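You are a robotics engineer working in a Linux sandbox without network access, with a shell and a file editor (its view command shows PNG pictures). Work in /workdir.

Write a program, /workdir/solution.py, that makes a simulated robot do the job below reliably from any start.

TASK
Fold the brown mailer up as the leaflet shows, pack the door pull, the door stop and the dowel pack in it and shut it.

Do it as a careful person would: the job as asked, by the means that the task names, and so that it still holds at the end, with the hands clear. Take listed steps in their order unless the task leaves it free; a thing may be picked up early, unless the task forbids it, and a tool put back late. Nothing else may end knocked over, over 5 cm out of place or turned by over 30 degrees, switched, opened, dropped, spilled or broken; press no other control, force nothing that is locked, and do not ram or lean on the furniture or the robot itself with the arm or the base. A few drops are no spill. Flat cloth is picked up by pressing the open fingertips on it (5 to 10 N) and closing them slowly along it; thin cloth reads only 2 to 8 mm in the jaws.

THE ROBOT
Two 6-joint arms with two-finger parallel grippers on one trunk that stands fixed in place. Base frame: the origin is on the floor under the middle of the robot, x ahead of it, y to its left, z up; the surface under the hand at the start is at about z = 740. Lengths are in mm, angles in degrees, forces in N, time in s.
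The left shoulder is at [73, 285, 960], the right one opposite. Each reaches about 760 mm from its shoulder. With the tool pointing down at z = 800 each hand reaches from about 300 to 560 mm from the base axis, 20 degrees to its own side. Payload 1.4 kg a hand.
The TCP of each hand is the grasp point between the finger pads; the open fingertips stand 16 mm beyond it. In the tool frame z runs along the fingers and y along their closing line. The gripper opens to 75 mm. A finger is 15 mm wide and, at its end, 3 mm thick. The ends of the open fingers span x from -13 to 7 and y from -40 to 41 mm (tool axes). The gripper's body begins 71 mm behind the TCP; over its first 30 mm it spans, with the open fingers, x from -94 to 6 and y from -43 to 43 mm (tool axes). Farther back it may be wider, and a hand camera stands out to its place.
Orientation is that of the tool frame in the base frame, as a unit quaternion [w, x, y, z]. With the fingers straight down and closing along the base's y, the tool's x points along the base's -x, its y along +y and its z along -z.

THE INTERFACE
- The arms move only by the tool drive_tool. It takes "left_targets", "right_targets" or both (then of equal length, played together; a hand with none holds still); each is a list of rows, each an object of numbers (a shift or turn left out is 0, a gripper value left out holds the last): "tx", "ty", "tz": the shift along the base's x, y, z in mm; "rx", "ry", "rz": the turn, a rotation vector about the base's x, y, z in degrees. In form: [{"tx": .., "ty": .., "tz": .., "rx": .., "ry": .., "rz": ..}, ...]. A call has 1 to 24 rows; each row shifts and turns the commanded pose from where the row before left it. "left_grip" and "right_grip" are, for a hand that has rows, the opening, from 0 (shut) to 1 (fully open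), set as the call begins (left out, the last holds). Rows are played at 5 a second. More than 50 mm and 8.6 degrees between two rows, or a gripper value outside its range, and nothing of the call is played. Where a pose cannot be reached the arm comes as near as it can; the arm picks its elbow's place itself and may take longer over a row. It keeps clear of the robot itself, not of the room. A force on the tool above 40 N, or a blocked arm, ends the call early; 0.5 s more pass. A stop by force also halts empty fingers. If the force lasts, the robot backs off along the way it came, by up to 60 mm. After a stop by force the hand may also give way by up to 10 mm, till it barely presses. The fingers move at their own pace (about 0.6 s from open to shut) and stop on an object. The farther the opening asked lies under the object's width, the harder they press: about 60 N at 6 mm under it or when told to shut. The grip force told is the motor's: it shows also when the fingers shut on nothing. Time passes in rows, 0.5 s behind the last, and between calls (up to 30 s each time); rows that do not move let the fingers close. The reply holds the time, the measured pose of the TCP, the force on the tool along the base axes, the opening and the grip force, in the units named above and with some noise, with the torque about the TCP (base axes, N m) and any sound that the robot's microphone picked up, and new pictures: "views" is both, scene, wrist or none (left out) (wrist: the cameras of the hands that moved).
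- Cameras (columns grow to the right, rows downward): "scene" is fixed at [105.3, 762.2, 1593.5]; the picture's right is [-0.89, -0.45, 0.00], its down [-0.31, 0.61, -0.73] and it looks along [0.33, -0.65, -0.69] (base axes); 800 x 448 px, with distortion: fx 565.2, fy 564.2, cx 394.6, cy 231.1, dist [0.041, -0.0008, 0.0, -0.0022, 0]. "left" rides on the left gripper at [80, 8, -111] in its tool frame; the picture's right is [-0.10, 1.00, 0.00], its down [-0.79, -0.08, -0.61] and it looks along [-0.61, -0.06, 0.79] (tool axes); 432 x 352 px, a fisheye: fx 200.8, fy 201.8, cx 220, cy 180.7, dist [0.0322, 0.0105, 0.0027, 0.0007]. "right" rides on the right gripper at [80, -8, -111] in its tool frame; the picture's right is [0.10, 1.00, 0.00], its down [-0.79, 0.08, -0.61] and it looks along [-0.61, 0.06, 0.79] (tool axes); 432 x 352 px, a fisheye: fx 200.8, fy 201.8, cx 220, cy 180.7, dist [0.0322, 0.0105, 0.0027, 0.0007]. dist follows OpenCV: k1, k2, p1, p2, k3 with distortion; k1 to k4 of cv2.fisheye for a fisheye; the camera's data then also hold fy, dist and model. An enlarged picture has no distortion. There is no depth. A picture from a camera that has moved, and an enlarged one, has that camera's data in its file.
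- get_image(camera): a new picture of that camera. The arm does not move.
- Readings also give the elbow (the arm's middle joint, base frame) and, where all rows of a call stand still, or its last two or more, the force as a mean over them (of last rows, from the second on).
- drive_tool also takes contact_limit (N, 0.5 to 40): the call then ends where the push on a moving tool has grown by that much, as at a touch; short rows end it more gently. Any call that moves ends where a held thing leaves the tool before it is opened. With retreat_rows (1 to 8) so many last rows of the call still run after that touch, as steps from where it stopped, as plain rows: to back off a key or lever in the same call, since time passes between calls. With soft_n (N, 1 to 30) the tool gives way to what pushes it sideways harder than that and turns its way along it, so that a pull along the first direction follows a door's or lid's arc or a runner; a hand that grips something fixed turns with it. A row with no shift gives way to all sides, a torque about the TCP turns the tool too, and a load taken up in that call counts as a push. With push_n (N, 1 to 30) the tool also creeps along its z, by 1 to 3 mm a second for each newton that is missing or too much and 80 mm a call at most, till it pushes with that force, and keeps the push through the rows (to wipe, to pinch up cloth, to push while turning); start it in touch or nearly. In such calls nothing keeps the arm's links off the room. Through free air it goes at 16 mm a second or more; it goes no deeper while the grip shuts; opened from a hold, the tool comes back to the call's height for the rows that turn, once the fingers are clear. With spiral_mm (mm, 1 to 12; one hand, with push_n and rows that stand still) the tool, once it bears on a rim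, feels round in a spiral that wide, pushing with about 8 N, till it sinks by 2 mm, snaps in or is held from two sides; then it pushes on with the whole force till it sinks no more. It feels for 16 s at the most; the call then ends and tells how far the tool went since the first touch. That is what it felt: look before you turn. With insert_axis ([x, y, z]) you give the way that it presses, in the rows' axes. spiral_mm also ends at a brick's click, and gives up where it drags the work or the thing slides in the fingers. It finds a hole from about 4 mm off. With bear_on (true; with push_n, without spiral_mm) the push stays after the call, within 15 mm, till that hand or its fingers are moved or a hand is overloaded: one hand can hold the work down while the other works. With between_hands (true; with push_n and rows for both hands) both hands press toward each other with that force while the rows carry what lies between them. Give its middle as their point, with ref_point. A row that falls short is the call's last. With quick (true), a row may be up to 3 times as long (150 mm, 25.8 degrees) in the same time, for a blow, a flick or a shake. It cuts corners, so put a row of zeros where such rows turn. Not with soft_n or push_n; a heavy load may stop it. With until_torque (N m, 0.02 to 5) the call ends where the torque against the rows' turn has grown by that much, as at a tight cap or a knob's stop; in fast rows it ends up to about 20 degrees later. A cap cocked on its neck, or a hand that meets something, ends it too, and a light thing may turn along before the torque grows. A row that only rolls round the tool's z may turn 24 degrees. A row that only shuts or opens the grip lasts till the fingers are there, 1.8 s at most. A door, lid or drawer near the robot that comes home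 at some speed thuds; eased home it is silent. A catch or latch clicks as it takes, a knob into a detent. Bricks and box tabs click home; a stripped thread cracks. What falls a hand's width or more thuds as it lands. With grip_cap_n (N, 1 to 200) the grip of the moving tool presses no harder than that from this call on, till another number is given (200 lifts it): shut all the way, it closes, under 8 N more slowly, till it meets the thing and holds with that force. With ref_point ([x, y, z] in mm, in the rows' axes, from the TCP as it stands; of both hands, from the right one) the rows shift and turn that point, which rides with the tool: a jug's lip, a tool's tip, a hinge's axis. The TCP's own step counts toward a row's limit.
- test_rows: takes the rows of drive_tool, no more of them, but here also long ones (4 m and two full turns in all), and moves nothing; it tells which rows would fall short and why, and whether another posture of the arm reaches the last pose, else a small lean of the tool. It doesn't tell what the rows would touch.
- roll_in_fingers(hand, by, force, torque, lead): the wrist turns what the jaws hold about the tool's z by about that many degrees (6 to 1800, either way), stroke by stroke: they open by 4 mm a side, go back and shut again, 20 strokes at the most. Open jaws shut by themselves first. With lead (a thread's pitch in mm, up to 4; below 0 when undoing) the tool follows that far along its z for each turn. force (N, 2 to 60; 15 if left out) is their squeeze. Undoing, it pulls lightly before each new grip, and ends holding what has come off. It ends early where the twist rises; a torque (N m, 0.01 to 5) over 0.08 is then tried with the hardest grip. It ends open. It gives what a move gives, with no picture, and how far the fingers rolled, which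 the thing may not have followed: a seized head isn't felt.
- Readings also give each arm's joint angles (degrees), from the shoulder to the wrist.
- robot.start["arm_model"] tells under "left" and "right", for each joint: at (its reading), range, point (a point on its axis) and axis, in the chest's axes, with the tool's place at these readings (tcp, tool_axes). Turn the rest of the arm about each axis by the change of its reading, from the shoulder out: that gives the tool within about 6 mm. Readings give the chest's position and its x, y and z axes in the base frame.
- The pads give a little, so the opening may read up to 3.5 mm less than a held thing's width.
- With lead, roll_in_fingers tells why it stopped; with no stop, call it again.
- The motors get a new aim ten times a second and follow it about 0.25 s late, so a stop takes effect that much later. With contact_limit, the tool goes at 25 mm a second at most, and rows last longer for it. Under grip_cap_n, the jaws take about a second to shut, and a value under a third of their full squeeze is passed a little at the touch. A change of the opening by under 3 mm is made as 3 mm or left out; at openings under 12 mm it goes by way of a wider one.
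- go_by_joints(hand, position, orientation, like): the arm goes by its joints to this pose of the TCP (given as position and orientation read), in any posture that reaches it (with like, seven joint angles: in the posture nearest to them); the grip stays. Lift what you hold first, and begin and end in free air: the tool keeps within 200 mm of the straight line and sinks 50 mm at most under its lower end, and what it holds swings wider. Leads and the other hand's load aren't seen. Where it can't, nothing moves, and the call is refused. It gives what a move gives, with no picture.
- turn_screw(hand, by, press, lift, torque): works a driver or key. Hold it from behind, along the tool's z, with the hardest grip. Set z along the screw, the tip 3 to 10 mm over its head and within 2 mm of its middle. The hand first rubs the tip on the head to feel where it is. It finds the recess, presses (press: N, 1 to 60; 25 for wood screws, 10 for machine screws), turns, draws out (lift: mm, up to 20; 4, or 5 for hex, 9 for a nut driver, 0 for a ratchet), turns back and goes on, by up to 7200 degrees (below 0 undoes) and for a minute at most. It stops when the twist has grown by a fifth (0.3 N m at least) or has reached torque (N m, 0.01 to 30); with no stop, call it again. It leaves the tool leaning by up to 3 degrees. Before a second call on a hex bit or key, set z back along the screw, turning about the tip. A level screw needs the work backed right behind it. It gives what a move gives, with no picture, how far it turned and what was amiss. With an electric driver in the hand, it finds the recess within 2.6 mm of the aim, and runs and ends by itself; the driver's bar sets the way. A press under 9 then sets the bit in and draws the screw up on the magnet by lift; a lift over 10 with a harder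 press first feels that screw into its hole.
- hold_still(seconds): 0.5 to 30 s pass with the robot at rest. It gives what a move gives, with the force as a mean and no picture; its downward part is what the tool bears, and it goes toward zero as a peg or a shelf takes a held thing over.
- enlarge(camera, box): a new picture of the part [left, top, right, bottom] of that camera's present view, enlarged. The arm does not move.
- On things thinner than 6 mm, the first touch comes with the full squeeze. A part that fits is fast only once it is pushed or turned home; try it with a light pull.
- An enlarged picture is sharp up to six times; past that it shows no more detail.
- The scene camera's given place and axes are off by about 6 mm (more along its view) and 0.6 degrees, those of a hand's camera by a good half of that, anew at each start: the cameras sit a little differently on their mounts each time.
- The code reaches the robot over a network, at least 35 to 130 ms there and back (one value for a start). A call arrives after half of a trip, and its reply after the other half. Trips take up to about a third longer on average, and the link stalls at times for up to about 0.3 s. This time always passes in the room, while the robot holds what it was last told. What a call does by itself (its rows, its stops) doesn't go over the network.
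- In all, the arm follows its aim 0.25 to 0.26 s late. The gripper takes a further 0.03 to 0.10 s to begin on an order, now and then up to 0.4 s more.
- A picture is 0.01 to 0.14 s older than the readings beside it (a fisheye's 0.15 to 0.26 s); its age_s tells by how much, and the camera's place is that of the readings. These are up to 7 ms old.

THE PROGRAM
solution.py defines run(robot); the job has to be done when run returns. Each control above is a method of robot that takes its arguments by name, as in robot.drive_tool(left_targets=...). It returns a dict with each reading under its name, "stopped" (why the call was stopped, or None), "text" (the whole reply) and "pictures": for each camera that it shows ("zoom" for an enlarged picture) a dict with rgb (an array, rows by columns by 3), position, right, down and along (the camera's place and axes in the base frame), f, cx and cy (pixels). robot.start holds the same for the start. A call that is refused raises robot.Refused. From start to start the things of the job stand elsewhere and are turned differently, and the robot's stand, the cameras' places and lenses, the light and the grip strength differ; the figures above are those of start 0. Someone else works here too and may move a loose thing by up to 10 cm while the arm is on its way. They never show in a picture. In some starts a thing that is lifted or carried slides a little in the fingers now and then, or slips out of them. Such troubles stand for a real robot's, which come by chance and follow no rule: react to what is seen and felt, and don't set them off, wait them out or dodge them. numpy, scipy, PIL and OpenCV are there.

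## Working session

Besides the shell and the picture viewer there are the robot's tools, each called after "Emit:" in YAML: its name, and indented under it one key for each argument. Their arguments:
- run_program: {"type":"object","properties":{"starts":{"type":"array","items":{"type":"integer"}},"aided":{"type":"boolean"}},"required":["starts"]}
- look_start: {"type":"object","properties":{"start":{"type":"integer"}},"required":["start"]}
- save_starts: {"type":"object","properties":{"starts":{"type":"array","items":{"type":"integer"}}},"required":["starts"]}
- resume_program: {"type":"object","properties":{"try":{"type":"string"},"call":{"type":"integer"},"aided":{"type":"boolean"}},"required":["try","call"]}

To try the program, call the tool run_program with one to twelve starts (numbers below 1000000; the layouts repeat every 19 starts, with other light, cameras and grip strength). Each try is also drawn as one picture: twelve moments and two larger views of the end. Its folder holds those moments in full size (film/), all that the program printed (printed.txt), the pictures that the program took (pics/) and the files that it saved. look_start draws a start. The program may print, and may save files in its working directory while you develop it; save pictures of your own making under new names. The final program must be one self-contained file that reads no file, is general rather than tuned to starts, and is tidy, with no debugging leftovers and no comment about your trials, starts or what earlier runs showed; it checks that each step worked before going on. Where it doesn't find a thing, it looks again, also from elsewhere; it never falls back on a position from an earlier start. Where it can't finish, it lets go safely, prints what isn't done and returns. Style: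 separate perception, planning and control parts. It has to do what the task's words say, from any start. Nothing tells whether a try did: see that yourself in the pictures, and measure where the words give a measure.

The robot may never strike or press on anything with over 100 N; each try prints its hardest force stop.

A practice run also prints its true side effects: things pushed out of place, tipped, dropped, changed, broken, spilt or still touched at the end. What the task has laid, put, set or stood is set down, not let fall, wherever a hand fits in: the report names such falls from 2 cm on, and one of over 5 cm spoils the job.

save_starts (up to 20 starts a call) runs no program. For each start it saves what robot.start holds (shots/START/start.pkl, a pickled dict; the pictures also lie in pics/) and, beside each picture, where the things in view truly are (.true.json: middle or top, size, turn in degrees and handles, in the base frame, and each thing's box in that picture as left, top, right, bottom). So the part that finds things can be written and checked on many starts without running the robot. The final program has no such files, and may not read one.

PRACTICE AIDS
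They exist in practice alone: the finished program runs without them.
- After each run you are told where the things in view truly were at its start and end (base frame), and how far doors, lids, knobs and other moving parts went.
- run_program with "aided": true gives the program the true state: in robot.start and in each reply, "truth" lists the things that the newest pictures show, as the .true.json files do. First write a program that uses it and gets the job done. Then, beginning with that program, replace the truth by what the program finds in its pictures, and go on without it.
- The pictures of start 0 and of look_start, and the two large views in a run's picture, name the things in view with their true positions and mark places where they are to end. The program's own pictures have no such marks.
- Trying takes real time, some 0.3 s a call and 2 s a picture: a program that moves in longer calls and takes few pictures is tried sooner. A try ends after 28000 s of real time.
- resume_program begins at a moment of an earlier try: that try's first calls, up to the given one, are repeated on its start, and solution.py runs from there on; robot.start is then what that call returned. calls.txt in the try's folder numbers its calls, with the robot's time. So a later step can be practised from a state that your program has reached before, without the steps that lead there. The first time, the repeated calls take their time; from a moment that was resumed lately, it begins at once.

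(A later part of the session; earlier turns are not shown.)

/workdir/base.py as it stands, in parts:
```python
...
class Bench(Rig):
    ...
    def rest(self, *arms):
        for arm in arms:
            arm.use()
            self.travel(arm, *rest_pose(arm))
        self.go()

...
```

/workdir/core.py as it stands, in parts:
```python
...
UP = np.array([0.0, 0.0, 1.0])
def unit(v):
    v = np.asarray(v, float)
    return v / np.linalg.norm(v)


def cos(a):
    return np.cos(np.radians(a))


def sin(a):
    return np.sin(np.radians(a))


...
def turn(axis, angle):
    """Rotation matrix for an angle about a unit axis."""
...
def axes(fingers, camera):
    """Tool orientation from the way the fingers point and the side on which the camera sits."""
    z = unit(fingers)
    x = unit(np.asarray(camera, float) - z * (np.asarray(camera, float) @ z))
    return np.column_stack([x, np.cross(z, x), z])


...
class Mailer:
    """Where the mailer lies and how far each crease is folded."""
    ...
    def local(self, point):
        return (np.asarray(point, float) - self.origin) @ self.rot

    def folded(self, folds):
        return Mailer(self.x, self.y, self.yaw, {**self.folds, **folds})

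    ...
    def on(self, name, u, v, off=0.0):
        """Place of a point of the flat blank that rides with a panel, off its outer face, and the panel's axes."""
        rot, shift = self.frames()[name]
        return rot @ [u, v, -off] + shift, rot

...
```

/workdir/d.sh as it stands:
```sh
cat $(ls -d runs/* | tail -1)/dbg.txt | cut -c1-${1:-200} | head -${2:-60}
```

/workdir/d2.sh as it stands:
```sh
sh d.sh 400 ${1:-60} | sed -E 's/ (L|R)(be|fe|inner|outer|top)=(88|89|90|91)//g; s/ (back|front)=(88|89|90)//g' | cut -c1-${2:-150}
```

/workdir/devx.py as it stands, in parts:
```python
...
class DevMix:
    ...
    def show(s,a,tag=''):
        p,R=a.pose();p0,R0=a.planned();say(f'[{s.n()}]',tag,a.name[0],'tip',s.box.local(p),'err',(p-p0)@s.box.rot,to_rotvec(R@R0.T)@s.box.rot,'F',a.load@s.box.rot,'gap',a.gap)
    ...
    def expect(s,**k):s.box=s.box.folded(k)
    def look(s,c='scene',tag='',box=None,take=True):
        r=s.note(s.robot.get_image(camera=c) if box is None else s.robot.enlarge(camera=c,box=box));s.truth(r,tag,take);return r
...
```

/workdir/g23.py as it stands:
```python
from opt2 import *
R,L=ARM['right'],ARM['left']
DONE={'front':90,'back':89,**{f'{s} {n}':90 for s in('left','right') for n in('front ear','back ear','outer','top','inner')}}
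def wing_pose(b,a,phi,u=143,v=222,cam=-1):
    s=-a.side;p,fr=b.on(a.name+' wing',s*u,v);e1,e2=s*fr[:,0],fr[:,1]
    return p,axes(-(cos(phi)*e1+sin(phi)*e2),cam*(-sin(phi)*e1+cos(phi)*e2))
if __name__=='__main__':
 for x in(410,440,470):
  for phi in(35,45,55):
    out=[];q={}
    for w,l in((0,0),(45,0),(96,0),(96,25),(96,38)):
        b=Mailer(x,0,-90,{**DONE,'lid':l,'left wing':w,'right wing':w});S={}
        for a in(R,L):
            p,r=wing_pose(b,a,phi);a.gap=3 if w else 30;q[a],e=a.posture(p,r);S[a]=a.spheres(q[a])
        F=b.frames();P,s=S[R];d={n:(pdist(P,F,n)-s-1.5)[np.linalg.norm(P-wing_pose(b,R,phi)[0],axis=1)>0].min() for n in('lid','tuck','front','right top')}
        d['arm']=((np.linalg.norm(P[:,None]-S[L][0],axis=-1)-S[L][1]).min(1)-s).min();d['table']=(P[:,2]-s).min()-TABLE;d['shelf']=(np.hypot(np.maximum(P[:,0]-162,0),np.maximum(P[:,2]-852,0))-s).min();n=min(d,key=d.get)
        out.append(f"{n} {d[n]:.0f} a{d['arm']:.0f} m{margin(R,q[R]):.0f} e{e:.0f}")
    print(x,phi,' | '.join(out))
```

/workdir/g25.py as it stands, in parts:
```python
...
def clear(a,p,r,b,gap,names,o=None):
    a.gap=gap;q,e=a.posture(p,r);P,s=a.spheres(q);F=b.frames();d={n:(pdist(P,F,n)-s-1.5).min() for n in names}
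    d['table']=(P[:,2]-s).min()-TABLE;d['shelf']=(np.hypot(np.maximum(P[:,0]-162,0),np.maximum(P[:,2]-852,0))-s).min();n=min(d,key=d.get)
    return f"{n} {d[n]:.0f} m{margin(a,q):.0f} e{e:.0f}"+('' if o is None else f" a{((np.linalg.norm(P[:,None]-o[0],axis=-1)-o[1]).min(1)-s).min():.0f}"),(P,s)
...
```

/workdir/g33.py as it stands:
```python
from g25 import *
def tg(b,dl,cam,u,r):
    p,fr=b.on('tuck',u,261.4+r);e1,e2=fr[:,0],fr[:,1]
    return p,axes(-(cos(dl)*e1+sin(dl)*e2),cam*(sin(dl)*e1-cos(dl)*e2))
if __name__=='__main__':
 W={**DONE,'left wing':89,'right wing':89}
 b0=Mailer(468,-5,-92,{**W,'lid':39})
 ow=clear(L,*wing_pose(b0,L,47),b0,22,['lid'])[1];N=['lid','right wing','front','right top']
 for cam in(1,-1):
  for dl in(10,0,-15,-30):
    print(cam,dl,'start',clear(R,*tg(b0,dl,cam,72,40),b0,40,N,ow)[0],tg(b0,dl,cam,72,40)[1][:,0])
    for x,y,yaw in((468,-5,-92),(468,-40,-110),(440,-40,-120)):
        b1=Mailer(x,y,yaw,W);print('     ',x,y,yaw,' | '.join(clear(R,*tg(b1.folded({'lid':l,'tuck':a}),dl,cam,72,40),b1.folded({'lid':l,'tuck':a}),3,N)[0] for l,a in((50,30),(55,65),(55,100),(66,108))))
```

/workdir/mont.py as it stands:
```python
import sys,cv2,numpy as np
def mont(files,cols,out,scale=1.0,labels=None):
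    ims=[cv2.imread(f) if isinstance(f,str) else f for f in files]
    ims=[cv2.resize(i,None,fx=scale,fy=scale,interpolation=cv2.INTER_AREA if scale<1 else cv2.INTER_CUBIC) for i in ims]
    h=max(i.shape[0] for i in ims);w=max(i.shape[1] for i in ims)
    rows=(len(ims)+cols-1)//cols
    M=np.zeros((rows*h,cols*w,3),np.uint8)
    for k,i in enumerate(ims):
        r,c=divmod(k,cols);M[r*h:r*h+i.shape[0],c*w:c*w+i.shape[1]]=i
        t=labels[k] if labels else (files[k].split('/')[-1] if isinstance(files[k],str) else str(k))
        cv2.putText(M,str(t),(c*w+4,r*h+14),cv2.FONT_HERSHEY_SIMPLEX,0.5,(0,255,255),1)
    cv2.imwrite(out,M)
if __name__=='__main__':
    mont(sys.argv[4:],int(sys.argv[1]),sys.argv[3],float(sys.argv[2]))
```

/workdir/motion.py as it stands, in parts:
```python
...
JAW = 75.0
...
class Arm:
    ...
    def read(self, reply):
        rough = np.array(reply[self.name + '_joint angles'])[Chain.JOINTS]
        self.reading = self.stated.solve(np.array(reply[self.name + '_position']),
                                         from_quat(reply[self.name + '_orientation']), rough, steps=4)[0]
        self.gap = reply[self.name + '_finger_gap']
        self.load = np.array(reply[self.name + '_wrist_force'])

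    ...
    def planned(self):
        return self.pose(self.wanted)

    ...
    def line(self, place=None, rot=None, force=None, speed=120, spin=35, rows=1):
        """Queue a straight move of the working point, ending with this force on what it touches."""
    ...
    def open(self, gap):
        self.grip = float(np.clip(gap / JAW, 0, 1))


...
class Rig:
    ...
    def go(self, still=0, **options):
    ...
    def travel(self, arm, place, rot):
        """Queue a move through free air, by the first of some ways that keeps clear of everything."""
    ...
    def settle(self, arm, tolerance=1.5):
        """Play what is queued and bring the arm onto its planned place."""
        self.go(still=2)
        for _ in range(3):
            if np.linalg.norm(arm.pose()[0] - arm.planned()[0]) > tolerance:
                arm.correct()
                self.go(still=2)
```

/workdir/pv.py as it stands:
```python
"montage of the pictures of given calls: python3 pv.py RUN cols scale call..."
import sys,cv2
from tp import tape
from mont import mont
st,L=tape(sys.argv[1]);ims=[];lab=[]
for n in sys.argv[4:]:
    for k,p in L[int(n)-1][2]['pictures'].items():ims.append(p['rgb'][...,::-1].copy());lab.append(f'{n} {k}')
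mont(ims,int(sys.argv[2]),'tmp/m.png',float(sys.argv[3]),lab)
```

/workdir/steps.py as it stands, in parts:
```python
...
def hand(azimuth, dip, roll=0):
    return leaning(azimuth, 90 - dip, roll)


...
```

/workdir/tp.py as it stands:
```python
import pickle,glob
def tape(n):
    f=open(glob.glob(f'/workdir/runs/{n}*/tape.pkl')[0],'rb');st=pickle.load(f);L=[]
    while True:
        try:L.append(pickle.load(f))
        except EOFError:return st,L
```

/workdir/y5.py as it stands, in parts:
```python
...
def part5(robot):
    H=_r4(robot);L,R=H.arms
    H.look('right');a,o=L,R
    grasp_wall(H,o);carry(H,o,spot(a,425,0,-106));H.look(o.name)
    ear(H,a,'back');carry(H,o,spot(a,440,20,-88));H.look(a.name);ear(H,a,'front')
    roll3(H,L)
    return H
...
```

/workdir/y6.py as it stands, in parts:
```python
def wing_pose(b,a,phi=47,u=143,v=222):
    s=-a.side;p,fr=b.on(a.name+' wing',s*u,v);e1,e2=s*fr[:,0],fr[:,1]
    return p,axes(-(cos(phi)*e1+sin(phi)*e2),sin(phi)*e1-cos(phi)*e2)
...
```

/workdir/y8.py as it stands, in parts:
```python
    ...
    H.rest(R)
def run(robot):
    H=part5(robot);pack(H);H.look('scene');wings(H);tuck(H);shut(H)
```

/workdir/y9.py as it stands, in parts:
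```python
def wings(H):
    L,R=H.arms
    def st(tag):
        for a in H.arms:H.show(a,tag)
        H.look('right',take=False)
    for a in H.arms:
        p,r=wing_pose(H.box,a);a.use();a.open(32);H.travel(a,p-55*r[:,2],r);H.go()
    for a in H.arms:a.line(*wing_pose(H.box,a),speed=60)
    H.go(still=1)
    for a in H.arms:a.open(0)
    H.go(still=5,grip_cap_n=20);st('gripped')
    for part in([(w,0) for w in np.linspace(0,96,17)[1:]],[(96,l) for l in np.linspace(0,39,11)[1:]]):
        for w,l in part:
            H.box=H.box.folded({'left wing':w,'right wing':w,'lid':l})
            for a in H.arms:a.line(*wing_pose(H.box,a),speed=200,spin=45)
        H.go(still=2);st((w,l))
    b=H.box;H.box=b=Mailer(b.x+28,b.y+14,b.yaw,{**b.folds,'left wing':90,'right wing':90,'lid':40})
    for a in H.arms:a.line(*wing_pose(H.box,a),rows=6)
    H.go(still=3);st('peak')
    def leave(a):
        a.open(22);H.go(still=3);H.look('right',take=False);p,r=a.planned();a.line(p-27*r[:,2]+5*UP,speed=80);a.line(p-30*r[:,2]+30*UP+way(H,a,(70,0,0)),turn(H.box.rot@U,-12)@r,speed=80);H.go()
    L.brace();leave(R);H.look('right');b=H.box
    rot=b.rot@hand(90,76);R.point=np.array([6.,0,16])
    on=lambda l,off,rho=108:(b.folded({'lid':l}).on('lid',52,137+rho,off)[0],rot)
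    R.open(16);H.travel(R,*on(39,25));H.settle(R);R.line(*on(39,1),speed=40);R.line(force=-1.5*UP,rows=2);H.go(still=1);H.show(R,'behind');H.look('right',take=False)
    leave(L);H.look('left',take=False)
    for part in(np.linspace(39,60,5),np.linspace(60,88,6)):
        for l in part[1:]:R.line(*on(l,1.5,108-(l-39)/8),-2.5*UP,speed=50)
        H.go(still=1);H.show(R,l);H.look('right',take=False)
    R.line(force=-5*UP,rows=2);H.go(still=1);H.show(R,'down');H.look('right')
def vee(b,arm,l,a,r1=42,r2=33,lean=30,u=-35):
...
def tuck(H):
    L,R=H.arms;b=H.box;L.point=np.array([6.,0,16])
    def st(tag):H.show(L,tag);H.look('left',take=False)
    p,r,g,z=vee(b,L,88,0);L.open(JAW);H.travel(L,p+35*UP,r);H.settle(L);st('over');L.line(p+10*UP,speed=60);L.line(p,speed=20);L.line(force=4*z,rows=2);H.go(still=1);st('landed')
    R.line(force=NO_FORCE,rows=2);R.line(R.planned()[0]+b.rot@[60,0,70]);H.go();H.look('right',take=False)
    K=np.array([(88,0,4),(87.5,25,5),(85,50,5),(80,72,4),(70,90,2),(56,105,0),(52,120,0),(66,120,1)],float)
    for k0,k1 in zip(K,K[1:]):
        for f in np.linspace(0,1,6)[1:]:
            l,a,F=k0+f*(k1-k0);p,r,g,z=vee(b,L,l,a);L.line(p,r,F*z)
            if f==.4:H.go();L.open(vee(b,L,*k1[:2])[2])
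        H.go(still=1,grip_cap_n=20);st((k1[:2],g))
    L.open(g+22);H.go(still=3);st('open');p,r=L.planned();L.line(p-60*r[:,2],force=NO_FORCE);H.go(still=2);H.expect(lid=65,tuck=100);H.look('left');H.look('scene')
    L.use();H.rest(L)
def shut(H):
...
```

```bash
cd /workdir && cat > g36.py <<'EOF'
from g25 import *
def vee(b,arm,l,a,r1=42,r2=33,lean=30,u=-35):
    b=b.folded({'lid':l,'tuck':a});p1=b.on('tuck',u,261.4+r1,1.5)[0];p2=b.on('lid',u,261.4-r2,1.5)[0];y=unit(p2-p1);e=b.rot@U;z=np.cross(y,e);e=-arm.side*e
    return (p1+p2)/2,axes(z*cos(lean)-e*sin(lean),e),np.linalg.norm(p2-p1),z
W={**DONE,'left wing':89,'right wing':89}
b0=Mailer(467,-5,-92.5,{**W,'lid':88})
for ur,dip in((52,76),(72,76),(72,62)):
  c,o=clear(R,b0.on('lid',ur,137+102,1.5)[0],b0.rot@hand(90,dip),b0,16,['front'])
  for lean,u in((30,-35),(30,-55),(38,-45),(45,-35)):
    p,r,g,z=vee(b0,L,88,0,lean=lean,u=u);c2,s=clear(L,p,r,b0,75,['left top'],o)
    D=np.linalg.norm(s[0][:,None]-o[0],axis=-1)-o[1]-s[1][:,None];i,j=np.unravel_index(D.argmin(),D.shape)
    print(ur,dip,c,'|',lean,u,c2,b0.local(s[0][i]),s[1][i],b0.local(o[0][j]),o[1][j],'|',[clear(L,*vee(b0,L,l,a,lean=lean,u=u)[:2],b0,40,['left top'])[0] for l,a in((80,72),(66,120))])
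EOF
python3 g36.py
```

```text
Traceback (most recent call last):
  File "/workdir/g36.py", line 8, in <module>
    c,o=clear(R,b0.on('lid',ur,137+102,1.5)[0],b0.rot@hand(90,dip),b0,16,['front'])
                                                      ~~~~^^^^^^^^
TypeError: hand() missing 1 required positional argument: 'roll'
```

```bash
cd /workdir && sed -i 's/hand(90,dip)/hand(90,dip,0)/' g36.py && python3 g36.py
```

```text
52 76 front 21 m42 e0 | 30 -35 left top 53 m49 e0 a4 [ -6.4 -15.2 170.8] 12.0 [ 23.  -14.6 175.4] 14.0 | ['left top 50 m31 e0', 'left top 50 m23 e0']
52 76 front 21 m42 e0 | 30 -55 left top 36 m48 e0 a24 [-26.4 -15.2 170.8] 12.0 [ 23.  -14.6 175.4] 14.0 | ['left top 33 m28 e0', 'left top 34 m20 e0']
52 76 front 21 m42 e0 | 38 -45 left top 41 m53 e0 a26 [-29.2 -15.  173.9] 12.0 [ 23.  -14.6 175.4] 14.0 | ['left top 37 m26 e0', 'left top 37 m18 e0']
52 76 front 21 m42 e0 | 45 -35 left top 44 m46 e0 a28 [-30.8 -15.  175.1] 12.0 [ 23.  -14.6 175.4] 14.0 | ['left top 40 m24 e0', 'left top 38 m18 e0']
72 76 front 21 m44 e0 | 30 -35 left top 53 m49 e0 a24 [ -6.4 -15.2 170.8] 12.0 [ 43.  -14.6 175.4] 14.0 | ['left top 50 m31 e0', 'left top 50 m23 e0']
72 76 front 21 m44 e0 | 30 -55 left top 36 m48 e0 a44 [-26.4 -15.2 170.8] 12.0 [ 43.  -14.6 175.4] 14.0 | ['left top 33 m28 e0', 'left top 34 m20 e0']
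72 76 front 21 m44 e0 | 38 -45 left top 41 m53 e0 a46 [-29.2 -15.  173.9] 12.0 [ 43.  -14.6 175.4] 14.0 | ['left top 37 m26 e0', 'left top 37 m18 e0']
72 76 front 21 m44 e0 | 45 -35 left top 44 m46 e0 a48 [-30.8 -15.  175.1] 12.0 [ 43.  -14.6 175.4] 14.0 | ['left top 40 m24 e0', 'left top 38 m18 e0']
72 62 front 20 m53 e0 | 30 -35 left top 53 m49 e0 a22 [ -7.   -9.9 195.6] 14.0 [ 43.   -4.5 195.8] 14.0 | ['left top 50 m31 e0', 'left top 50 m23 e0']
72 62 front 20 m53 e0 | 30 -55 left top 36 m48 e0 a42 [-27.   -9.9 195.6] 14.0 [ 43.   -4.5 195.8] 14.0 | ['left top 33 m28 e0', 'left top 34 m20 e0']
72 62 front 20 m53 e0 | 38 -45 left top 41 m53 e0 a48 [-29.2 -15.  173.9] 12.0 [ 43.  -21.3 186.8] 14.0 | ['left top 37 m26 e0', 'left top 37 m18 e0']
72 62 front 20 m53 e0 | 45 -35 left top 44 m46 e0 a49 [-30.8 -15.  175.1] 12.0 [ 43.  -21.3 186.8] 14.0 | ['left top 40 m24 e0', 'left top 38 m18 e0']
```

```bash
cd /workdir && sed -i "s/on('lid',52,/on('lid',68,/; s/lean=30,u=-35/lean=30,u=-55/" y9.py && sh b.sh y1.py y2.py y3.py y4.py y5.py y6.py y7.py y8.py y9.py 077_start13:372 && python3 dry.py
```

```text
   TRAVEL left lack 0.0 ends 39.6 -20.1
```

```bash
cd /workdir && sed -i "s/H.show(R,'down');H.look('right')/H.show(R,'down');H.expect(lid=88);H.look('right')/" y9.py && sh b.sh y1.py y2.py y3.py y4.py y5.py y6.py y7.py y8.py y9.py 077_start13:372 && python3 dry.py; echo done
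```

```text
done
```

Emit:
resume_program:
  try: "077_start13"
  call: 372
  aided: true

```text
start 13: the program ran to its end; ended at 944 s after 65 calls; force stops 0; side effects: none; picture: runs/078_start13/film.png
truly, at the start (base frame, mm): brown mailer middle [391.0, -43.0, 741.0], turned -131.0 degrees; door pull middle [493.0, 400.0, 748.0], turned -93.0 degrees; brown mailer inside top [394.0, -46.0, 743.0], turned -131.0 degrees; door stop middle [296.0, -409.0, 748.0], turned -58.0 degrees; dowel pack middle [652.0, -384.0, 748.0], turned -60.0 degrees; brown mailer front wall middle [315.0, 23.0, 741.0], turned to 0.0 degrees (shut 90.0, open 0.0); brown mailer right front ear middle [228.0, -78.0, 741.0], turned to -0.0 degrees (shut 90.0, open 0.0); brown mailer right wall top middle [268.0, -182.0, 741.0], turned to 0.0 degrees (shut 90.0, open 0.0); brown mailer right outer wall middle [295.0, -152.0, 741.0], turned to 0.0 degrees (shut 90.0, open 0.0); brown mailer right inner wall middle [242.0, -211.0, 741.0], turned to 0.0 degrees (shut 90.0, open 0.0); brown mailer left front ear middle [405.0, 123.0, 741.0], turned to -0.0 degrees (shut 90.0, open 0.0); brown mailer right back ear middle [377.0, -209.0, 741.0], turned to 0.0 degrees (shut 90.0, open 0.0); brown mailer left outer wall middle [486.0, 66.0, 741.0], turned to 0.0 degrees (shut 90.0, open 0.0); brown mailer back wall middle [466.0, -109.0, 741.0], turned to -0.0 degrees (shut 90.0, open 0.0); brown mailer right lid wing middle [458.0, -268.0, 741.0], turned to 0.0 degrees (shut 90.0, open 0.0); brown mailer left wall top middle [513.0, 96.0, 741.0], turned to 0.0 degrees (shut 90.0, open 0.0)
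truly, at the end (base frame, mm): brown mailer middle [404.0, 11.0, 741.0], turned -118.0 degrees; door pull middle [552.0, 396.0, 748.0], turned -95.0 degrees; brown mailer inside top [408.0, 9.0, 743.0], turned -118.0 degrees; door stop middle [395.0, 30.0, 751.0], turned 71.0 degrees; dowel pack middle [530.0, -367.0, 748.0], turned -60.0 degrees; brown mailer tuck flap middle [331.0, 50.0, 874.0], turned to -13.7 degrees (shut 90.0, open 0.0); brown mailer lid middle [407.0, 9.0, 835.0], turned to 69.7 degrees (shut 90.0, open 0.0); brown mailer front wall middle [348.0, 41.0, 778.0], turned to 90.0 degrees (shut 90.0, open 0.0); brown mailer right lid wing middle [353.0, -72.0, 809.0], turned to 88.8 degrees (shut 90.0, open 0.0); brown mailer left lid wing middle [445.0, 100.0, 809.0], turned to 88.8 degrees (shut 90.0, open 0.0); brown mailer right wall top middle [354.0, -82.0, 814.0], turned to 90.6 degrees (shut 90.0, open 0.0); brown mailer left wall top middle [453.0, 104.0, 814.0], turned to 90.4 degrees (shut 90.0, open 0.0); brown mailer left front ear middle [423.0, 120.0, 777.0], turned to 89.6 degrees (shut 90.0, open 0.0); brown mailer right inner wall middle [356.0, -78.0, 778.0], turned to 88.9 degrees (shut 90.0, open 0.0); brown mailer right outer wall middle [353.0, -85.0, 778.0], turned to 89.6 degrees (shut 90.0, open 0.0); brown mailer left outer wall middle [455.0, 107.0, 778.0], turned to 89.6 degrees (shut 90.0, open 0.0)
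truly, parts that move: brown mailer front wall turns from 90 (shut) to 0 (open) degrees: 0 at the start, 0 to 90 on the way, 90 at the end; brown mailer right front ear turns from 90 (shut) to 0 (open) degrees: -0 at the start, -0 to 89.6 on the way, 89.6 at the end; brown mailer right wall top turns from 90 (shut) to 0 (open) degrees: 0 at the start, 0 to 90.7 on the way, 90.6 at the end; brown mailer right outer wall turns from 90 (shut) to 0 (open) degrees: 0 at the start, 0 to 89.6 on the way, 89.6 at the end; brown mailer right inner wall turns from 90 (shut) to 0 (open) degrees: 0 at the start, 0 to 88.9 on the way, 88.9 at the end; brown mailer left front ear turns from 90 (shut) to 0 (open) degrees: -0 at the start, -0 to 89.6 on the way, 89.6 at the end; brown mailer right back ear turns from 90 (shut) to 0 (open) degrees: 0 at the start, 0 to 0 on the way, 0 at the end; brown mailer left outer wall turns from 90 (shut) to 0 (open) degrees: 0 at the start, 0 to 89.6 on the way, 89.6 at the end
```

```bash
cd /workdir && sh d2.sh 70 170
```

```text
--- live after call 372
[372]  TRUTH 467 -5 z742 yaw -92.5 tilt 0 Lwing=88 lid=39 Rwing=88
[378] behind r tip [ 63.3   1.2 145.5] err [ -4.7   2.5 -14.4] [ 0.7 -0.7  0.3] F [-1.3  3.7  1.1] gap 16.5
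[379]  TRUTH 466 -6 z742 yaw -94.5 tilt 1 Lwing=90 lid=39 Rwing=88
[381]  TRUTH 442 -9 z741 yaw -103.5 tilt 0 Lwing=84 lid=24 Rwing=84
[383]  TRUTH 442 -9 z741 yaw -103.5 tilt 0 back=91 Lwing=84 lid=23 Rwing=84
[384] 60.0 r tip [ 66.3 -25.7 117.9] err [ -1.7  -0.7 -11.7] [ 0.2 -1.4 -0. ] F [-0.7  3.9  3.7] gap 16.4
[385]  TRUTH 416 -5 z741 yaw -110.5 tilt 0 back=91 Lwing=86 lid=28 Rwing=86 tuck=1
[386] 88.0 r tip [ 65.7 -34.4  71.8] err [-2.3  2.4 -9. ] [ 0.9 -1.8  0.5] F [1.1 1.7 6.4] gap 16.3
[387]  TRUTH 396 14 z741 yaw -118.5 tilt 0 back=91 Lwing=87 lid=30 Rwing=87
[388] down r tip [ 65.7 -34.6  71.4] err [-2.3  2.2 -9.4] [ 0.8 -1.8  0.5] F [ 0.6  0.7 10.9] gap 16.3
[389]  TRUTH 396 14 z741 yaw -118.5 tilt 0 back=91 Lwing=87 lid=30 Rwing=87
   TRAVEL left lack 11.9 ends 9.8 -9.7
[395] over l tip [-54.6 -67.9 113.4] err [ 0.4 -1.8  0.1] [-0.4  0.1 -0.1] F [-1.  -1.6  6.8] gap 75.0
[396]  TRUTH 396 14 z741 yaw -118.5 tilt 0 back=91 Lwing=89 lid=66 Rwing=89 tuck=-13
[397] landed l tip [-54.7 -75.9  84.5] err [ 0.3 -9.8  6.3] [-0.7 -0.  -0. ] F [ 0.2 -2.5  6.7] gap 74.8
[398]  TRUTH 396 14 z741 yaw -118.5 tilt 0 back=91 Lwing=89 lid=83 Rwing=89 tuck=-34
[400]  TRUTH 400 11 z741 yaw -118.5 tilt 0 back=91 Lwing=89 lid=84 Rwing=89 tuck=-33
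[402] (array([87.5, 25. ]), np.float64(73.89719825213665)) l tip [-54.3 -73.8  70.6] err [ 0.7 -9.1  0.2] [-0.8 -0.4  0. ] F [0.7 0.8 1.4] gap 74.9
[403]  TRUTH 400 11 z741 yaw -118.5 tilt 0 back=91 Lwing=89 lid=86 Rwing=89 tuck=-19
[405] (array([85., 50.]), np.float64(69.34532939938539)) l tip [-56.9 -67.2  67. ] err [-1.9 -7.2 -1.2] [-0.7 -0.2  0.4] F [ 0.4  1.5 -0.4] gap 68.6
[406]  TRUTH 402 11 z741 yaw -118.5 tilt 0 back=91 Lwing=89 lid=85 Rwing=89 tuck=-15
[408] (array([80., 72.]), np.float64(62.663324585430885)) l tip [-59.  -58.3  75.7] err [-4.  -4.3  1.9] [-0.1  0.1  0.7] F [ 0.   2.3 -1.1] gap 62.6
[409]  TRUTH 402 12 z741 yaw -118.5 tilt 0 back=91 Lwing=89 lid=79 Rwing=89 tuck=-15
[411] (array([70., 90.]), np.float64(55.520266569965166)) l tip [-59.2 -48.9  94.9] err [-4.2 -2.3  4.2] [ 0.6 -0.1  0.6] F [ 1.   0.1 -1.9] gap 57.2
[412]  TRUTH 401 12 z741 yaw -118.5 tilt 0 back=91 Lwing=89 lid=72 Rwing=89 tuck=-15
[414] (array([ 56., 105.]), np.float64(48.56492153389949)) l tip [-56.8 -36.7 116.8] err [-1.8 -2.2  2.6] [ 0.3 -0.8  0.2] F [-0.5 -2.8  0.4] gap 48.4
[415]  TRUTH 401 12 z741 yaw -118.5 tilt 0 back=91 Lwing=89 lid=63 Rwing=89 tuck=-15
[417] (array([ 52., 120.]), np.float64(40.84857054844755)) l tip [-54.8 -28.8 124.3] err [ 0.2 -2.5  5. ] [ 0.4 -0.5 -0.1] F [-0.5  2.7  0.2] gap 42.5
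[418]  TRUTH 402 12 z741 yaw -118.5 tilt 0 back=91 Lwing=89 lid=62 Rwing=89 tuck=-15
[420] (array([ 66., 120.]), np.float64(40.84857054844758)) l tip [-56.1 -39.4  95.6] err [-1.1 -4.9 -0.8] [-0.7 -0.5 -0.1] F [ 0.3 -0.5  1.8] gap 42.4
[421]  TRUTH 403 10 z741 yaw -118.5 tilt 0 back=91 Lwing=89 lid=71 Rwing=89 tuck=-11
[422] open l tip [-56.3 -37.2  98. ] err [-1.3 -2.7  1.6] [ 0.3 -0.5 -0. ] F [-0.4  0.8  2.2] gap 62.4
[423]  TRUTH 403 10 z741 yaw -118.5 tilt 0 back=91 Lwing=89 lid=71 Rwing=89 tuck=-11
[425]  TRUTH 403 10 z741 yaw -118.5 tilt 0 Lwing=89 lid=71 Rwing=89 tuck=-11
[426]  TRUTH 403 10 z741 yaw -118.5 tilt 0 Lwing=89 lid=71 Rwing=89 tuck=-11
[429]  r tip [  0.9 -42.8  74. ] err [ 0.9 -5.5  1.5] [-1.  -1.4  0.9] F [-0.7  1.2 15.3] gap 16.2
[430]  TRUTH 403 10 z741 yaw -118.5 tilt 0 Lwing=89 lid=88 tuck=-13
[431]  r tip [  1.4 -43.2  73.1] err [ 1.4 -5.9  0.6] [-1.  -1.5  1. ] F [-0.2  0.7 19.5] gap 16.2
[432]  TRUTH 403 10 z741 yaw -118.5 tilt 0 Lwing=89 lid=88 tuck=-14
[434]  TRUTH 403 10 z741 yaw -118.5 tilt 0 Lwing=89 lid=70 tuck=-14
[436]  TRUTH 403 10 z741 yaw -118.5 tilt 0 Lwing=89 lid=70 tuck=-14
[437]  TRUTH 403 10 z741 yaw -118.5 tilt 0 Lwing=89 lid=70 Rwing=89 tuck=-14
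```

```bash
cd /workdir && python3 - <<'EOF'
from tp import tape
st,L=tape('078')
for n in range(371,380):
    name,k,r=L[n-1]
    print(n,name,len(k.get('right_targets',[])),[l[:230] for l in r['text'].split('\n') if not l.startswith(('left_','right_','t:','chest'))][:3],r.get('right_position'))
EOF
sed -n '330,372p' runs/078_start13/calls.txt | cut -c1-150 | head -8; python3 pv.py 078 3 1 379 381 385
```

```text
371 drive_tool 7 ["right joints allow a turn about the tool's z of: [100.0, -130.0]"] [391.8, -161.4, 904.2]
372 get_image 0 ['taken'] None
373 drive_tool 24 ["right joints allow a turn about the tool's z of: [90.0, -150.0]"] [476.1, -66.6, 919.7]
374 drive_tool 3 ["right joints allow a turn about the tool's z of: [90.0, -150.0]"] [475.2, -66.6, 919.3]
375 drive_tool 3 ["right joints allow a turn about the tool's z of: [90.0, -150.0]"] [482.0, -74.4, 934.2]
376 drive_tool 3 ["right joints allow a turn about the tool's z of: [90.0, -150.0]"] [485.1, -71.7, 934.6]
377 drive_tool 3 ["right joints allow a turn about the tool's z of: [90.0, -150.0]"] [482.1, -71.5, 934.6]
378 drive_tool 6 ["right joints allow a turn about the tool's z of: [90.0, -150.0]"] [466.7, -63.8, 906.5]
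379 get_image 0 ['taken'] None
330 754.9 s drive_tool
331 755.0 s get_image
332 761.3 s drive_tool
333 764.9 s drive_tool
334 765.0 s get_image
335 765.1 s enlarge
336 768.7 s drive_tool
337 770.0 s drive_tool
```

View /workdir/tmp/m.png

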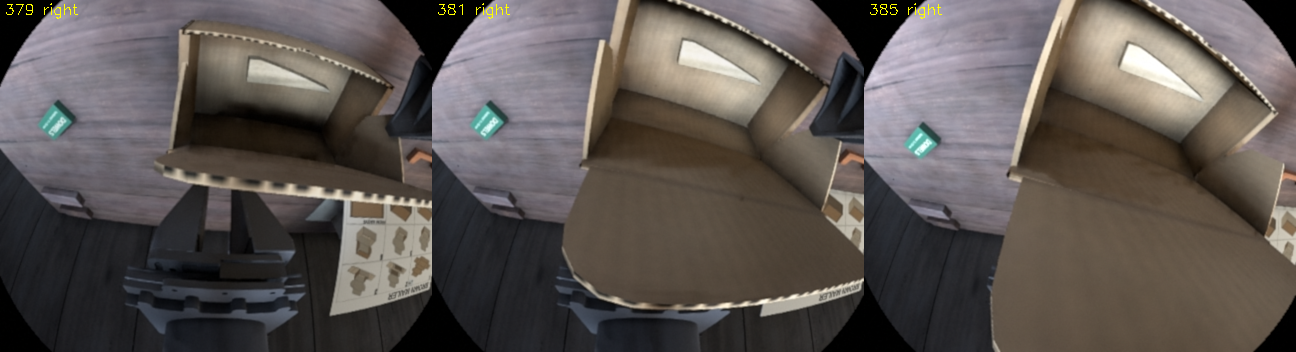

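```bash
cd /workdir
cat > g37.py <<'EOF'
from g33 import *
from g36 import vee
W={**DONE,'left wing':89,'right wing':89}
print()
for x in(467,490):
 b0=Mailer(x,-5,-92.5,{**W,'lid':39});ow=clear(L,*wing_pose(b0,L,47),b0,22,['lid'])[1]
 for cam in(1,-1):
  for dl,u in((75,40),(60,55),(45,65),(30,68)):
    out=[]
    for l,g,o in((39,30,ow),(55,3,None),(70,3,None),(80,20,'v'),(87,20,'v')):
        b=b0.folded({'lid':l})
        if o=='v':o=clear(L,*vee(b0,L,l,0,u=-45)[:2],b,75,['front'])[1]
        out.append(clear(R,*tg(b,dl,cam,u,44),b,g,['front','right top','right wing','right outer'],o)[0])
    print(x,cam,dl,' | '.join(out))
EOF
sed -i 's/^W=/if __name__!="__main__":raise_=1\nW=/' g36.py; python3 - <<'EOF'
s=open('/workdir/g36.py').read().split('if __name__')[0]
open('/workdir/g36.py','w').write(s)
EOF
python3 g37.py
```

```text
467 1 75 right wing 73 m50 e0 a51 | right wing 71 m27 e0 | shelf 59 m13 e0 | shelf 1 m6 e0 a62 | shelf -16 m0 e19 a54
467 1 60 right wing 62 m36 e0 a87 | right wing 60 m13 e0 | front 60 m0 e3 | shelf 19 m0 e18 a76 | shelf 3 m0 e44 a62
467 1 45 right wing 56 m27 e0 a118 | right wing 54 m4 e0 | right wing 53 m0 e33 | front 25 m0 e45 a66 | front 22 m0 e63 a59
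467 1 30 right wing 54 m22 e0 a126 | right wing 51 m1 e0 | right wing 34 m0 e36 | front 18 m0 e50 a86 | front 8 m0 e64 a87
467 -1 75 right wing 71 m0 e0 a82 | right wing 70 m2 e0 | front 59 m0 e9 | shelf 23 m0 e19 a61 | shelf 9 m0 e43 a57
467 -1 60 right wing 60 m8 e0 a113 | right wing 58 m5 e0 | right wing 39 m0 e30 | front 22 m0 e43 a67 | front 17 m0 e63 a63
467 -1 45 right wing 51 m12 e0 a123 | right wing 48 m5 e0 | right wing 33 m0 e16 | right outer 30 m0 e35 a88 | right outer 24 m0 e56 a85
467 -1 30 right wing 41 m13 e0 a127 | right wing 37 m10 e0 | right wing 37 m0 e0 | right outer 26 m0 e24 a97 | right outer 13 m0 e40 a97
490 1 75 right wing 73 m54 e0 a51 | right wing 71 m30 e0 | front 61 m15 e0 | shelf 13 m7 e0 a62 | shelf -16 m0 e18 a54
490 1 60 right wing 62 m40 e0 a87 | right wing 60 m16 e0 | right wing 60 m2 e0 | shelf 27 m0 e16 a77 | shelf 13 m0 e42 a63
490 1 45 right wing 56 m32 e0 a118 | right wing 54 m8 e0 | right wing 50 m0 e18 | front 32 m0 e34 a78 | front 29 m0 e57 a70
490 1 30 right wing 54 m27 e0 a126 | right wing 51 m6 e0 | right wing 43 m0 e17 | front 29 m0 e35 a89 | front 23 m0 e54 a88
490 -1 75 right wing 71 m2 e0 a82 | right wing 70 m4 e0 | front 61 m1 e0 | shelf 27 m0 e14 a67 | shelf 15 m0 e41 a58
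490 -1 60 right wing 60 m9 e0 a113 | right wing 58 m9 e0 | right wing 49 m0 e12 | front 34 m0 e30 a75 | front 30 m0 e55 a69
490 -1 45 right wing 51 m13 e0 a123 | right wing 48 m10 e0 | right wing 48 m1 e0 | right outer 37 m0 e28 a90 | right outer 24 m0 e49 a87
490 -1 30 right wing 41 m14 e0 a127 | right wing 37 m16 e0 | right wing 37 m5 e0 | right outer 25 m0 e18 a98 | right outer 14 m0 e34 a97
```

```bash
cd /workdir && python3 - <<'EOF'
s=open('y9.py').read()
i=s.index("    rot=b.rot@hand(90,76);R.point");j=s.index("def vee")
s=s[:i]+'''    R.open(34);p,r=tuck_grip(b);H.travel(R,p-45*r[:,2],r);R.line(p,speed=60);H.go(still=1);H.show(R,'at tuck');H.look('right',take=False)
    R.open(0);H.go(still=5,grip_cap_n=20);H.show(R,'gripped');leave(L);H.look('left',take=False)
    for l in np.linspace(39,74,9)[1:]:R.line(*tuck_grip(b.folded({'lid':l,'tuck':0})),speed=100)
    H.go(still=1);H.show(R,'carried');H.expect(lid=74);H.look('right')
def tuck_grip(b,dl=77,u=38,r=44):
    p,fr=b.on('tuck',u,261.4+r);e1,e2=fr[:,0],fr[:,1]
    return p,axes(-(cos(dl)*e1+sin(dl)*e2),sin(dl)*e1-cos(dl)*e2)
'''+s[j:]
i=s.index("    p,r,g,z=vee(b,L,88,0)");j=s.index("    K=np.array")
s=s[:i]+'''    p,r,g,z=vee(b,L,74,0);r=turn(b.rot@U,5)@r;L.open(JAW);H.travel(L,p-35*z,r);H.settle(L);st('over');L.line(p-3*z,speed=40);H.go(still=1);st('landed')
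    R.open(26);H.go(still=3);p,r=R.planned();R.line(p-45*r[:,2]+b.rot@[25,0,5]);R.line(p-45*r[:,2]+b.rot@[110,0,70],turn(b.rot@U,-25)@r);H.go();H.look('left',take=False)
    for l in(79,84,88):L.line(*vee(b,L,l,0)[:2],speed=30)
    L.line(force=-4*UP,rows=2);H.go(still=1);st('down')
'''+s[j:]
s=s.replace("lean=30,u=-55","lean=30,u=-40")
s=s.replace("K=np.array([(88,0,4),(87.5,25,5),(85,50,5),(80,72,4),(70,90,2),(56,105,0),(52,120,0),(66,120,1)],float)","K=np.array([(88,0,4),(88,25,5),(86,50,5),(82,72,4),(71,90,2),(57,103,0),(52,120,0),(66,120,1)],float)")
s+='''def run(robot):
    H=part5(robot);H.look('right');wings(H);tuck(H);H.rest(H.right);H.right.open(16);H.right.point=np.array([0,0,16.]);shut(H)
'''
open('y9.py','w').write(s)
EOF
sh b.sh y1.py y2.py y3.py y4.py y5.py y6.py y7.py y8.py y9.py 071_start13:267 && python3 dry.py; echo done
```

```text
done
```

Emit:
resume_program:
  try: "071_start13"
  call: 267
  aided: true

```text
start 13: the program ran to its end; ended at 743 s after 78 calls; force stops 0; side effects: none; picture: runs/079_start13/film.png
truly, at the start (base frame, mm): brown mailer middle [391.0, -43.0, 741.0], turned -131.0 degrees; door pull middle [493.0, 400.0, 748.0], turned -93.0 degrees; brown mailer inside top [394.0, -46.0, 743.0], turned -131.0 degrees; door stop middle [296.0, -409.0, 748.0], turned -58.0 degrees; dowel pack middle [652.0, -384.0, 748.0], turned -60.0 degrees; brown mailer front wall middle [315.0, 23.0, 741.0], turned to 0.0 degrees (shut 90.0, open 0.0); brown mailer right front ear middle [228.0, -78.0, 741.0], turned to -0.0 degrees (shut 90.0, open 0.0); brown mailer right wall top middle [268.0, -182.0, 741.0], turned to 0.0 degrees (shut 90.0, open 0.0); brown mailer right outer wall middle [295.0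, -152.0, 741.0], turned to 0.0 degrees (shut 90.0, open 0.0); brown mailer right inner wall middle [242.0, -211.0, 741.0], turned to 0.0 degrees (shut 90.0, open 0.0); brown mailer left front ear middle [405.0, 123.0, 741.0], turned to -0.0 degrees (shut 90.0, open 0.0); brown mailer right back ear middle [377.0, -209.0, 741.0], turned to 0.0 degrees (shut 90.0, open 0.0); brown mailer left outer wall middle [486.0, 66.0, 741.0], turned to 0.0 degrees (shut 90.0, open 0.0); brown mailer back wall middle [466.0, -109.0, 741.0], turned to -0.0 degrees (shut 90.0, open 0.0); brown mailer right lid wing middle [458.0, -268.0, 741.0], turned to 0.0 degrees (shut 90.0, open 0.0); brown mailer left wall top middle [513.0, 96.0, 741.0], turned to 0.0 degrees (shut 90.0, open 0.0)
truly, at the end (base frame, mm): brown mailer middle [514.0, -12.0, 741.0], turned -98.0 degrees; door pull middle [493.0, 400.0, 748.0], turned -93.0 degrees; door stop middle [296.0, -409.0, 748.0], turned -58.0 degrees; dowel pack middle [652.0, -384.0, 748.0], turned -60.0 degrees; brown mailer tuck flap middle [428.0, 1.0, 864.0], turned to 0.1 degrees (shut 90.0, open 0.0); brown mailer lid middle [518.0, -12.0, 834.0], turned to 70.5 degrees (shut 90.0, open 0.0); brown mailer front wall middle [451.0, -3.0, 778.0], turned to 90.5 degrees (shut 90.0, open 0.0); brown mailer left lid wing middle [523.0, 86.0, 808.0], turned to 88.8 degrees (shut 90.0, open 0.0); brown mailer right lid wing middle [495.0, -107.0, 808.0], turned to 88.8 degrees (shut 90.0, open 0.0); brown mailer left wall top middle [529.0, 92.0, 814.0], turned to 90.4 degrees (shut 90.0, open 0.0); brown mailer right wall top middle [499.0, -116.0, 814.0], turned to 90.7 degrees (shut 90.0, open 0.0); brown mailer back wall middle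 [577.0, -21.0, 778.0], turned to 91.0 degrees (shut 90.0, open 0.0); brown mailer right inner wall middle [500.0, -112.0, 778.0], turned to 88.8 degrees (shut 90.0, open 0.0); brown mailer left outer wall middle [530.0, 96.0, 778.0], turned to 89.6 degrees (shut 90.0, open 0.0); brown mailer right outer wall middle [499.0, -119.0, 778.0], turned to 89.6 degrees (shut 90.0, open 0.0)
truly, parts that move: brown mailer front wall turns from 90 (shut) to 0 (open) degrees: 0 at the start, 0 to 90.5 on the way, 90.5 at the end; brown mailer right front ear turns from 90 (shut) to 0 (open) degrees: -0 at the start, -0 to 89.6 on the way, 89.6 at the end; brown mailer right wall top turns from 90 (shut) to 0 (open) degrees: 0 at the start, 0 to 90.7 on the way, 90.7 at the end; brown mailer right outer wall turns from 90 (shut) to 0 (open) degrees: 0 at the start, 0 to 89.6 on the way, 89.6 at the end; brown mailer right inner wall turns from 90 (shut) to 0 (open) degrees: 0 at the start, 0 to 88.8 on the way, 88.8 at the end; brown mailer left front ear turns from 90 (shut) to 0 (open) degrees: -0 at the start, -0 to 89.6 on the way, 89.6 at the end; brown mailer right back ear turns from 90 (shut) to 0 (open) degrees: 0 at the start, 0 to 0 on the way, 0 at the end; brown mailer left outer wall turns from 90 (shut) to 0 (open) degrees: 0 at the start, 0 to 89.6 on the way, 89.6 at the end
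```

```bash
cd /workdir && sh d2.sh 90 160
```

```text
--- live after call 267
[267]  TRUTH 439 -24 z741 yaw -93.5 tilt 0
[268]  TRUTH 439 -24 z741 yaw -93.5 tilt 0
[273] gripped l tip [-142.7   64.9  152. ] err [ 0.3 -0.3 -7.5] [-0.5  0.4 -0.1] F [-0.1  3.  -0.3] gap 2.5
[273] gripped r tip [142.3  64.3 153.4] err [-0.7 -0.8 -6.1] [-0.4 -0.2  0.2] F [0.8 0.2 1.9] gap 2.5
[274]  TRUTH 437 -24 z742 yaw -93.5 tilt 0
[275] (np.float64(96.0), 0) l tip [-94.7  18.4 153.7] err [-2.3 -1.9 -6.3] [-0.9  0.6 -0.3] F [-3.7 -2.9 -1.2] gap 2.5
[275] (np.float64(96.0), 0) r tip [ 92.6  18.3 154.6] err [ 0.3 -2.  -5.4] [-0.5 -0.3  0.4] F [ 2.9 -2.  -0.6] gap 2.5
[276]  TRUTH 436 -23 z742 yaw -93.5 tilt 0 Lwing=94 Rwing=96
[277] (96, np.float64(39.0)) l tip [-95.7 -24.1 107. ] err [-3.4 -0.4 -5.9] [-0.7  1.2  0.4] F [ 0.1 -0.2  3.4] gap 2.5
[277] (96, np.float64(39.0)) r tip [ 94.  -23.3 110.8] err [ 1.7  0.3 -2.1] [ 0.1  0.4 -0.6] F [-1.1  0.   1.9] gap 2.5
[278]  TRUTH 441 -23 z742 yaw -92.5 tilt 0 Lwing=93 lid=37 Rwing=98
[279] peak l tip [-102.1  -25.9  105.1] err [-5.  -1.5 -6.1] [-0.6  1.   0.7] F [ 0.1 -0.5  2.5] gap 2.5
[279] peak r tip [ 96.2 -23.9 109.3] err [-0.9  0.5 -1.9] [ 0.1  0.1 -0.1] F [ 1.2 -1.6  2.4] gap 2.5
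[280]  TRUTH 468 -6 z742 yaw -91.5 tilt 0 Lwing=88 lid=38 Rwing=92
[282]  TRUTH 468 -7 z742 yaw -91.5 tilt 0 Lwing=88 lid=38 Rwing=88
[284]  TRUTH 468 -7 z742 yaw -92.5 tilt 0 Lwing=88 lid=38 Rwing=88
[286] at tuck r tip [ 38.4 -39.6 202.7] err [ 0.4 -1.5 -5. ] [-0.5 -0.7  0.3] F [-0.8  0.2  0.7] gap 33.5
[287]  TRUTH 469 -7 z742 yaw -92.5 tilt 0 back=91 Lwing=88 lid=38 Rwing=88
[288] gripped r tip [ 37.2 -38.3 202.8] err [-0.8 -0.2 -4.9] [-0.4 -0.3  0.5] F [ 0.1 -1.3  1.3] gap 2.4
[290]  TRUTH 467 -7 z741 yaw -91.5 tilt 0 back=91 Lwing=88 lid=37 Rwing=88 tuck=-1
[292]  TRUTH 467 -7 z741 yaw -91.5 tilt 0 Lwing=88 lid=37 Rwing=88 tuck=-1
[293] carried r tip [ 38.9 -96.1 120. ] err [ 0.9  0.3 -2.8] [-0.  -0.7 -0.4] F [-0.1  0.2  2.7] gap 2.5
[294]  TRUTH 470 -6 z742 yaw -92.5 tilt 0 Lwing=89 lid=73 Rwing=89
[297] over l tip [-39.7 -47.3 146.6] err [0.3 0.8 0.1] [-0.1 -0.   0. ] F [-1.8 -5.  -1.5] gap 74.5
[298]  TRUTH 469 -6 z742 yaw -92.5 tilt 0 Lwing=89 lid=73 Rwing=89
[299] landed l tip [-41.1 -57.7 112.6] err [-1.1 -0.4 -3.2] [-0.5  0.1  0. ] F [1.8 3.7 0. ] gap 74.5
[300]  TRUTH 469 -6 z742 yaw -92.5 tilt 0 back=91 Lwing=89 lid=73 Rwing=89
[303]  TRUTH 469 -6 z742 yaw -92.5 tilt 0 back=91 Lwing=89 lid=73 Rwing=89
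[304] down l tip [-40.7 -64.4  79.7] err [-0.7 -0.6 -2.3] [ 0.1  0.1 -0.2] F [1.4 2.3 2. ] gap 74.5
[305]  TRUTH 469 -6 z741 yaw -92.5 tilt 0 back=91 Lwing=89 lid=86 Rwing=89 tuck=2
[307] (array([88., 25.]), np.float64(73.89719825213653)) l tip [-41.6 -70.1  71.3] err [-1.6 -7.5 -1.7] [-1.8  0.4 -0. ] F [-0.2 -0.4  6.5] gap 74.5
[308]  TRUTH 469 -6 z747 yaw -92.5 tilt 5 back=91 Lwing=89 lid=88 Rwing=89 tuck=10
[310] (array([86., 50.]), np.float64(69.34532939938545)) l tip [-44.3 -60.   67.7] err [-4.3 -2.1 -1.9] [-0.7  0.6  0.3] F [ 0.5 -0.1  1.2] gap 68.5
[311]  TRUTH 495 -11 z765 yaw -96.5 tilt 21 back=91 Lwing=89 lid=88 Rwing=89 tuck=4
[313] (array([82., 72.]), np.float64(62.663324585430935)) l tip [-47.5 -55.5  64.1] err [-7.5 -3.7 -9. ] [-1.4  1.4  0.7] F [ 1.9  2.2 -0.7] gap 62.5
[314]  TRUTH 504 -12 z773 yaw -98.5 tilt 30 back=91 Lwing=89 lid=88 Rwing=89 tuck=3
[316] (array([71., 90.]), np.float64(55.520266569965166)) l tip [-43.6 -41.3  89.3] err [-3.5  3.  -2.8] [0.1 0.4 0.4] F [ 0.3 -0.4 -1.1] gap 55.4
[317]  TRUTH 513 -14 z749 yaw -98.5 tilt 7 back=91 Lwing=89 lid=87 Rwing=89 tuck=2
[319] (array([ 57., 103.]), np.float64(49.53969339509504)) l tip [-38.8 -29.5 116.5] err [1.2 3.  0.9] [ 0.9 -0.6  0.1] F [-1.7 -2.3  0.9] gap 49.4
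[320]  TRUTH 514 -14 z742 yaw -98.5 tilt 0 back=91 Lwing=89 lid=78 Rwing=89 tuck=2
[322] (array([ 52., 120.]), np.float64(40.84857054844752)) l tip [-42.5 -24.2 118.4] err [-2.5 -1.4 -3.5] [-0.5  0.4 -0.1] F [ 0.8  1.9 -0.3] gap 40.4
[323]  TRUTH 514 -14 z741 yaw -98.5 tilt 0 back=91 Lwing=89 lid=78 Rwing=89 tuck=2
[325] (array([ 66., 120.]), np.float64(40.84857054844765)) l tip [-42.6 -30.7  96.1] err [-2.6  0.9 -3.1] [-0.4  0.2  0.2] F [-0.5  0.4  1.6] gap 40.4
[326]  TRUTH 514 -14 z741 yaw -98.5 tilt 0 back=91 Lwing=89 lid=87 Rwing=89 tuck=2
[327] open l tip [-42.5 -28.9  98.3] err [-2.5  2.7 -1. ] [0.3 0.1 0.4] F [0.3 0.1 2.4] gap 62.3
[328]  TRUTH 514 -14 z746 yaw -98.5 tilt 4 back=91 Lwing=89 lid=88 Rwing=89 tuck=2
[330]  TRUTH 514 -14 z741 yaw -98.5 tilt 0 back=91 Lwing=89 lid=70 Rwing=89 tuck=2
[331]  TRUTH 514 -14 z741 yaw -98.5 tilt 0 back=91 Lwing=89 lid=70 Rwing=89 tuck=2
[337]  r tip [  1.  -37.1  76.4] err [1.  0.2 4. ] [ 0.1 -0.3  0.1] F [-1.9  2.4 10.9] gap 17.4
[338]  TRUTH 513 -14 z741 yaw -98.5 tilt 0 back=91 Lwing=89 lid=88 Rwing=89
[339]  r tip [  1.3 -37.7  74.9] err [ 1.3 -0.4  2.4] [-0.1 -0.5  0.2] F [ 4.1 -1.6 14.4] gap 17.4
[340]  TRUTH 513 -14 z741 yaw -98.5 tilt 0 back=91 Lwing=89 lid=88 Rwing=89
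[342]  TRUTH 513 -14 z741 yaw -98.5 tilt 0 back=91 Lwing=89 lid=70 Rwing=89
[344]  TRUTH 513 -14 z741 yaw -98.5 tilt 0 back=91 Lwing=89 lid=70 Rwing=89
[345]  TRUTH 513 -14 z741 yaw -98.5 tilt 0 back=91 Lwing=89 lid=70 Rwing=89
```

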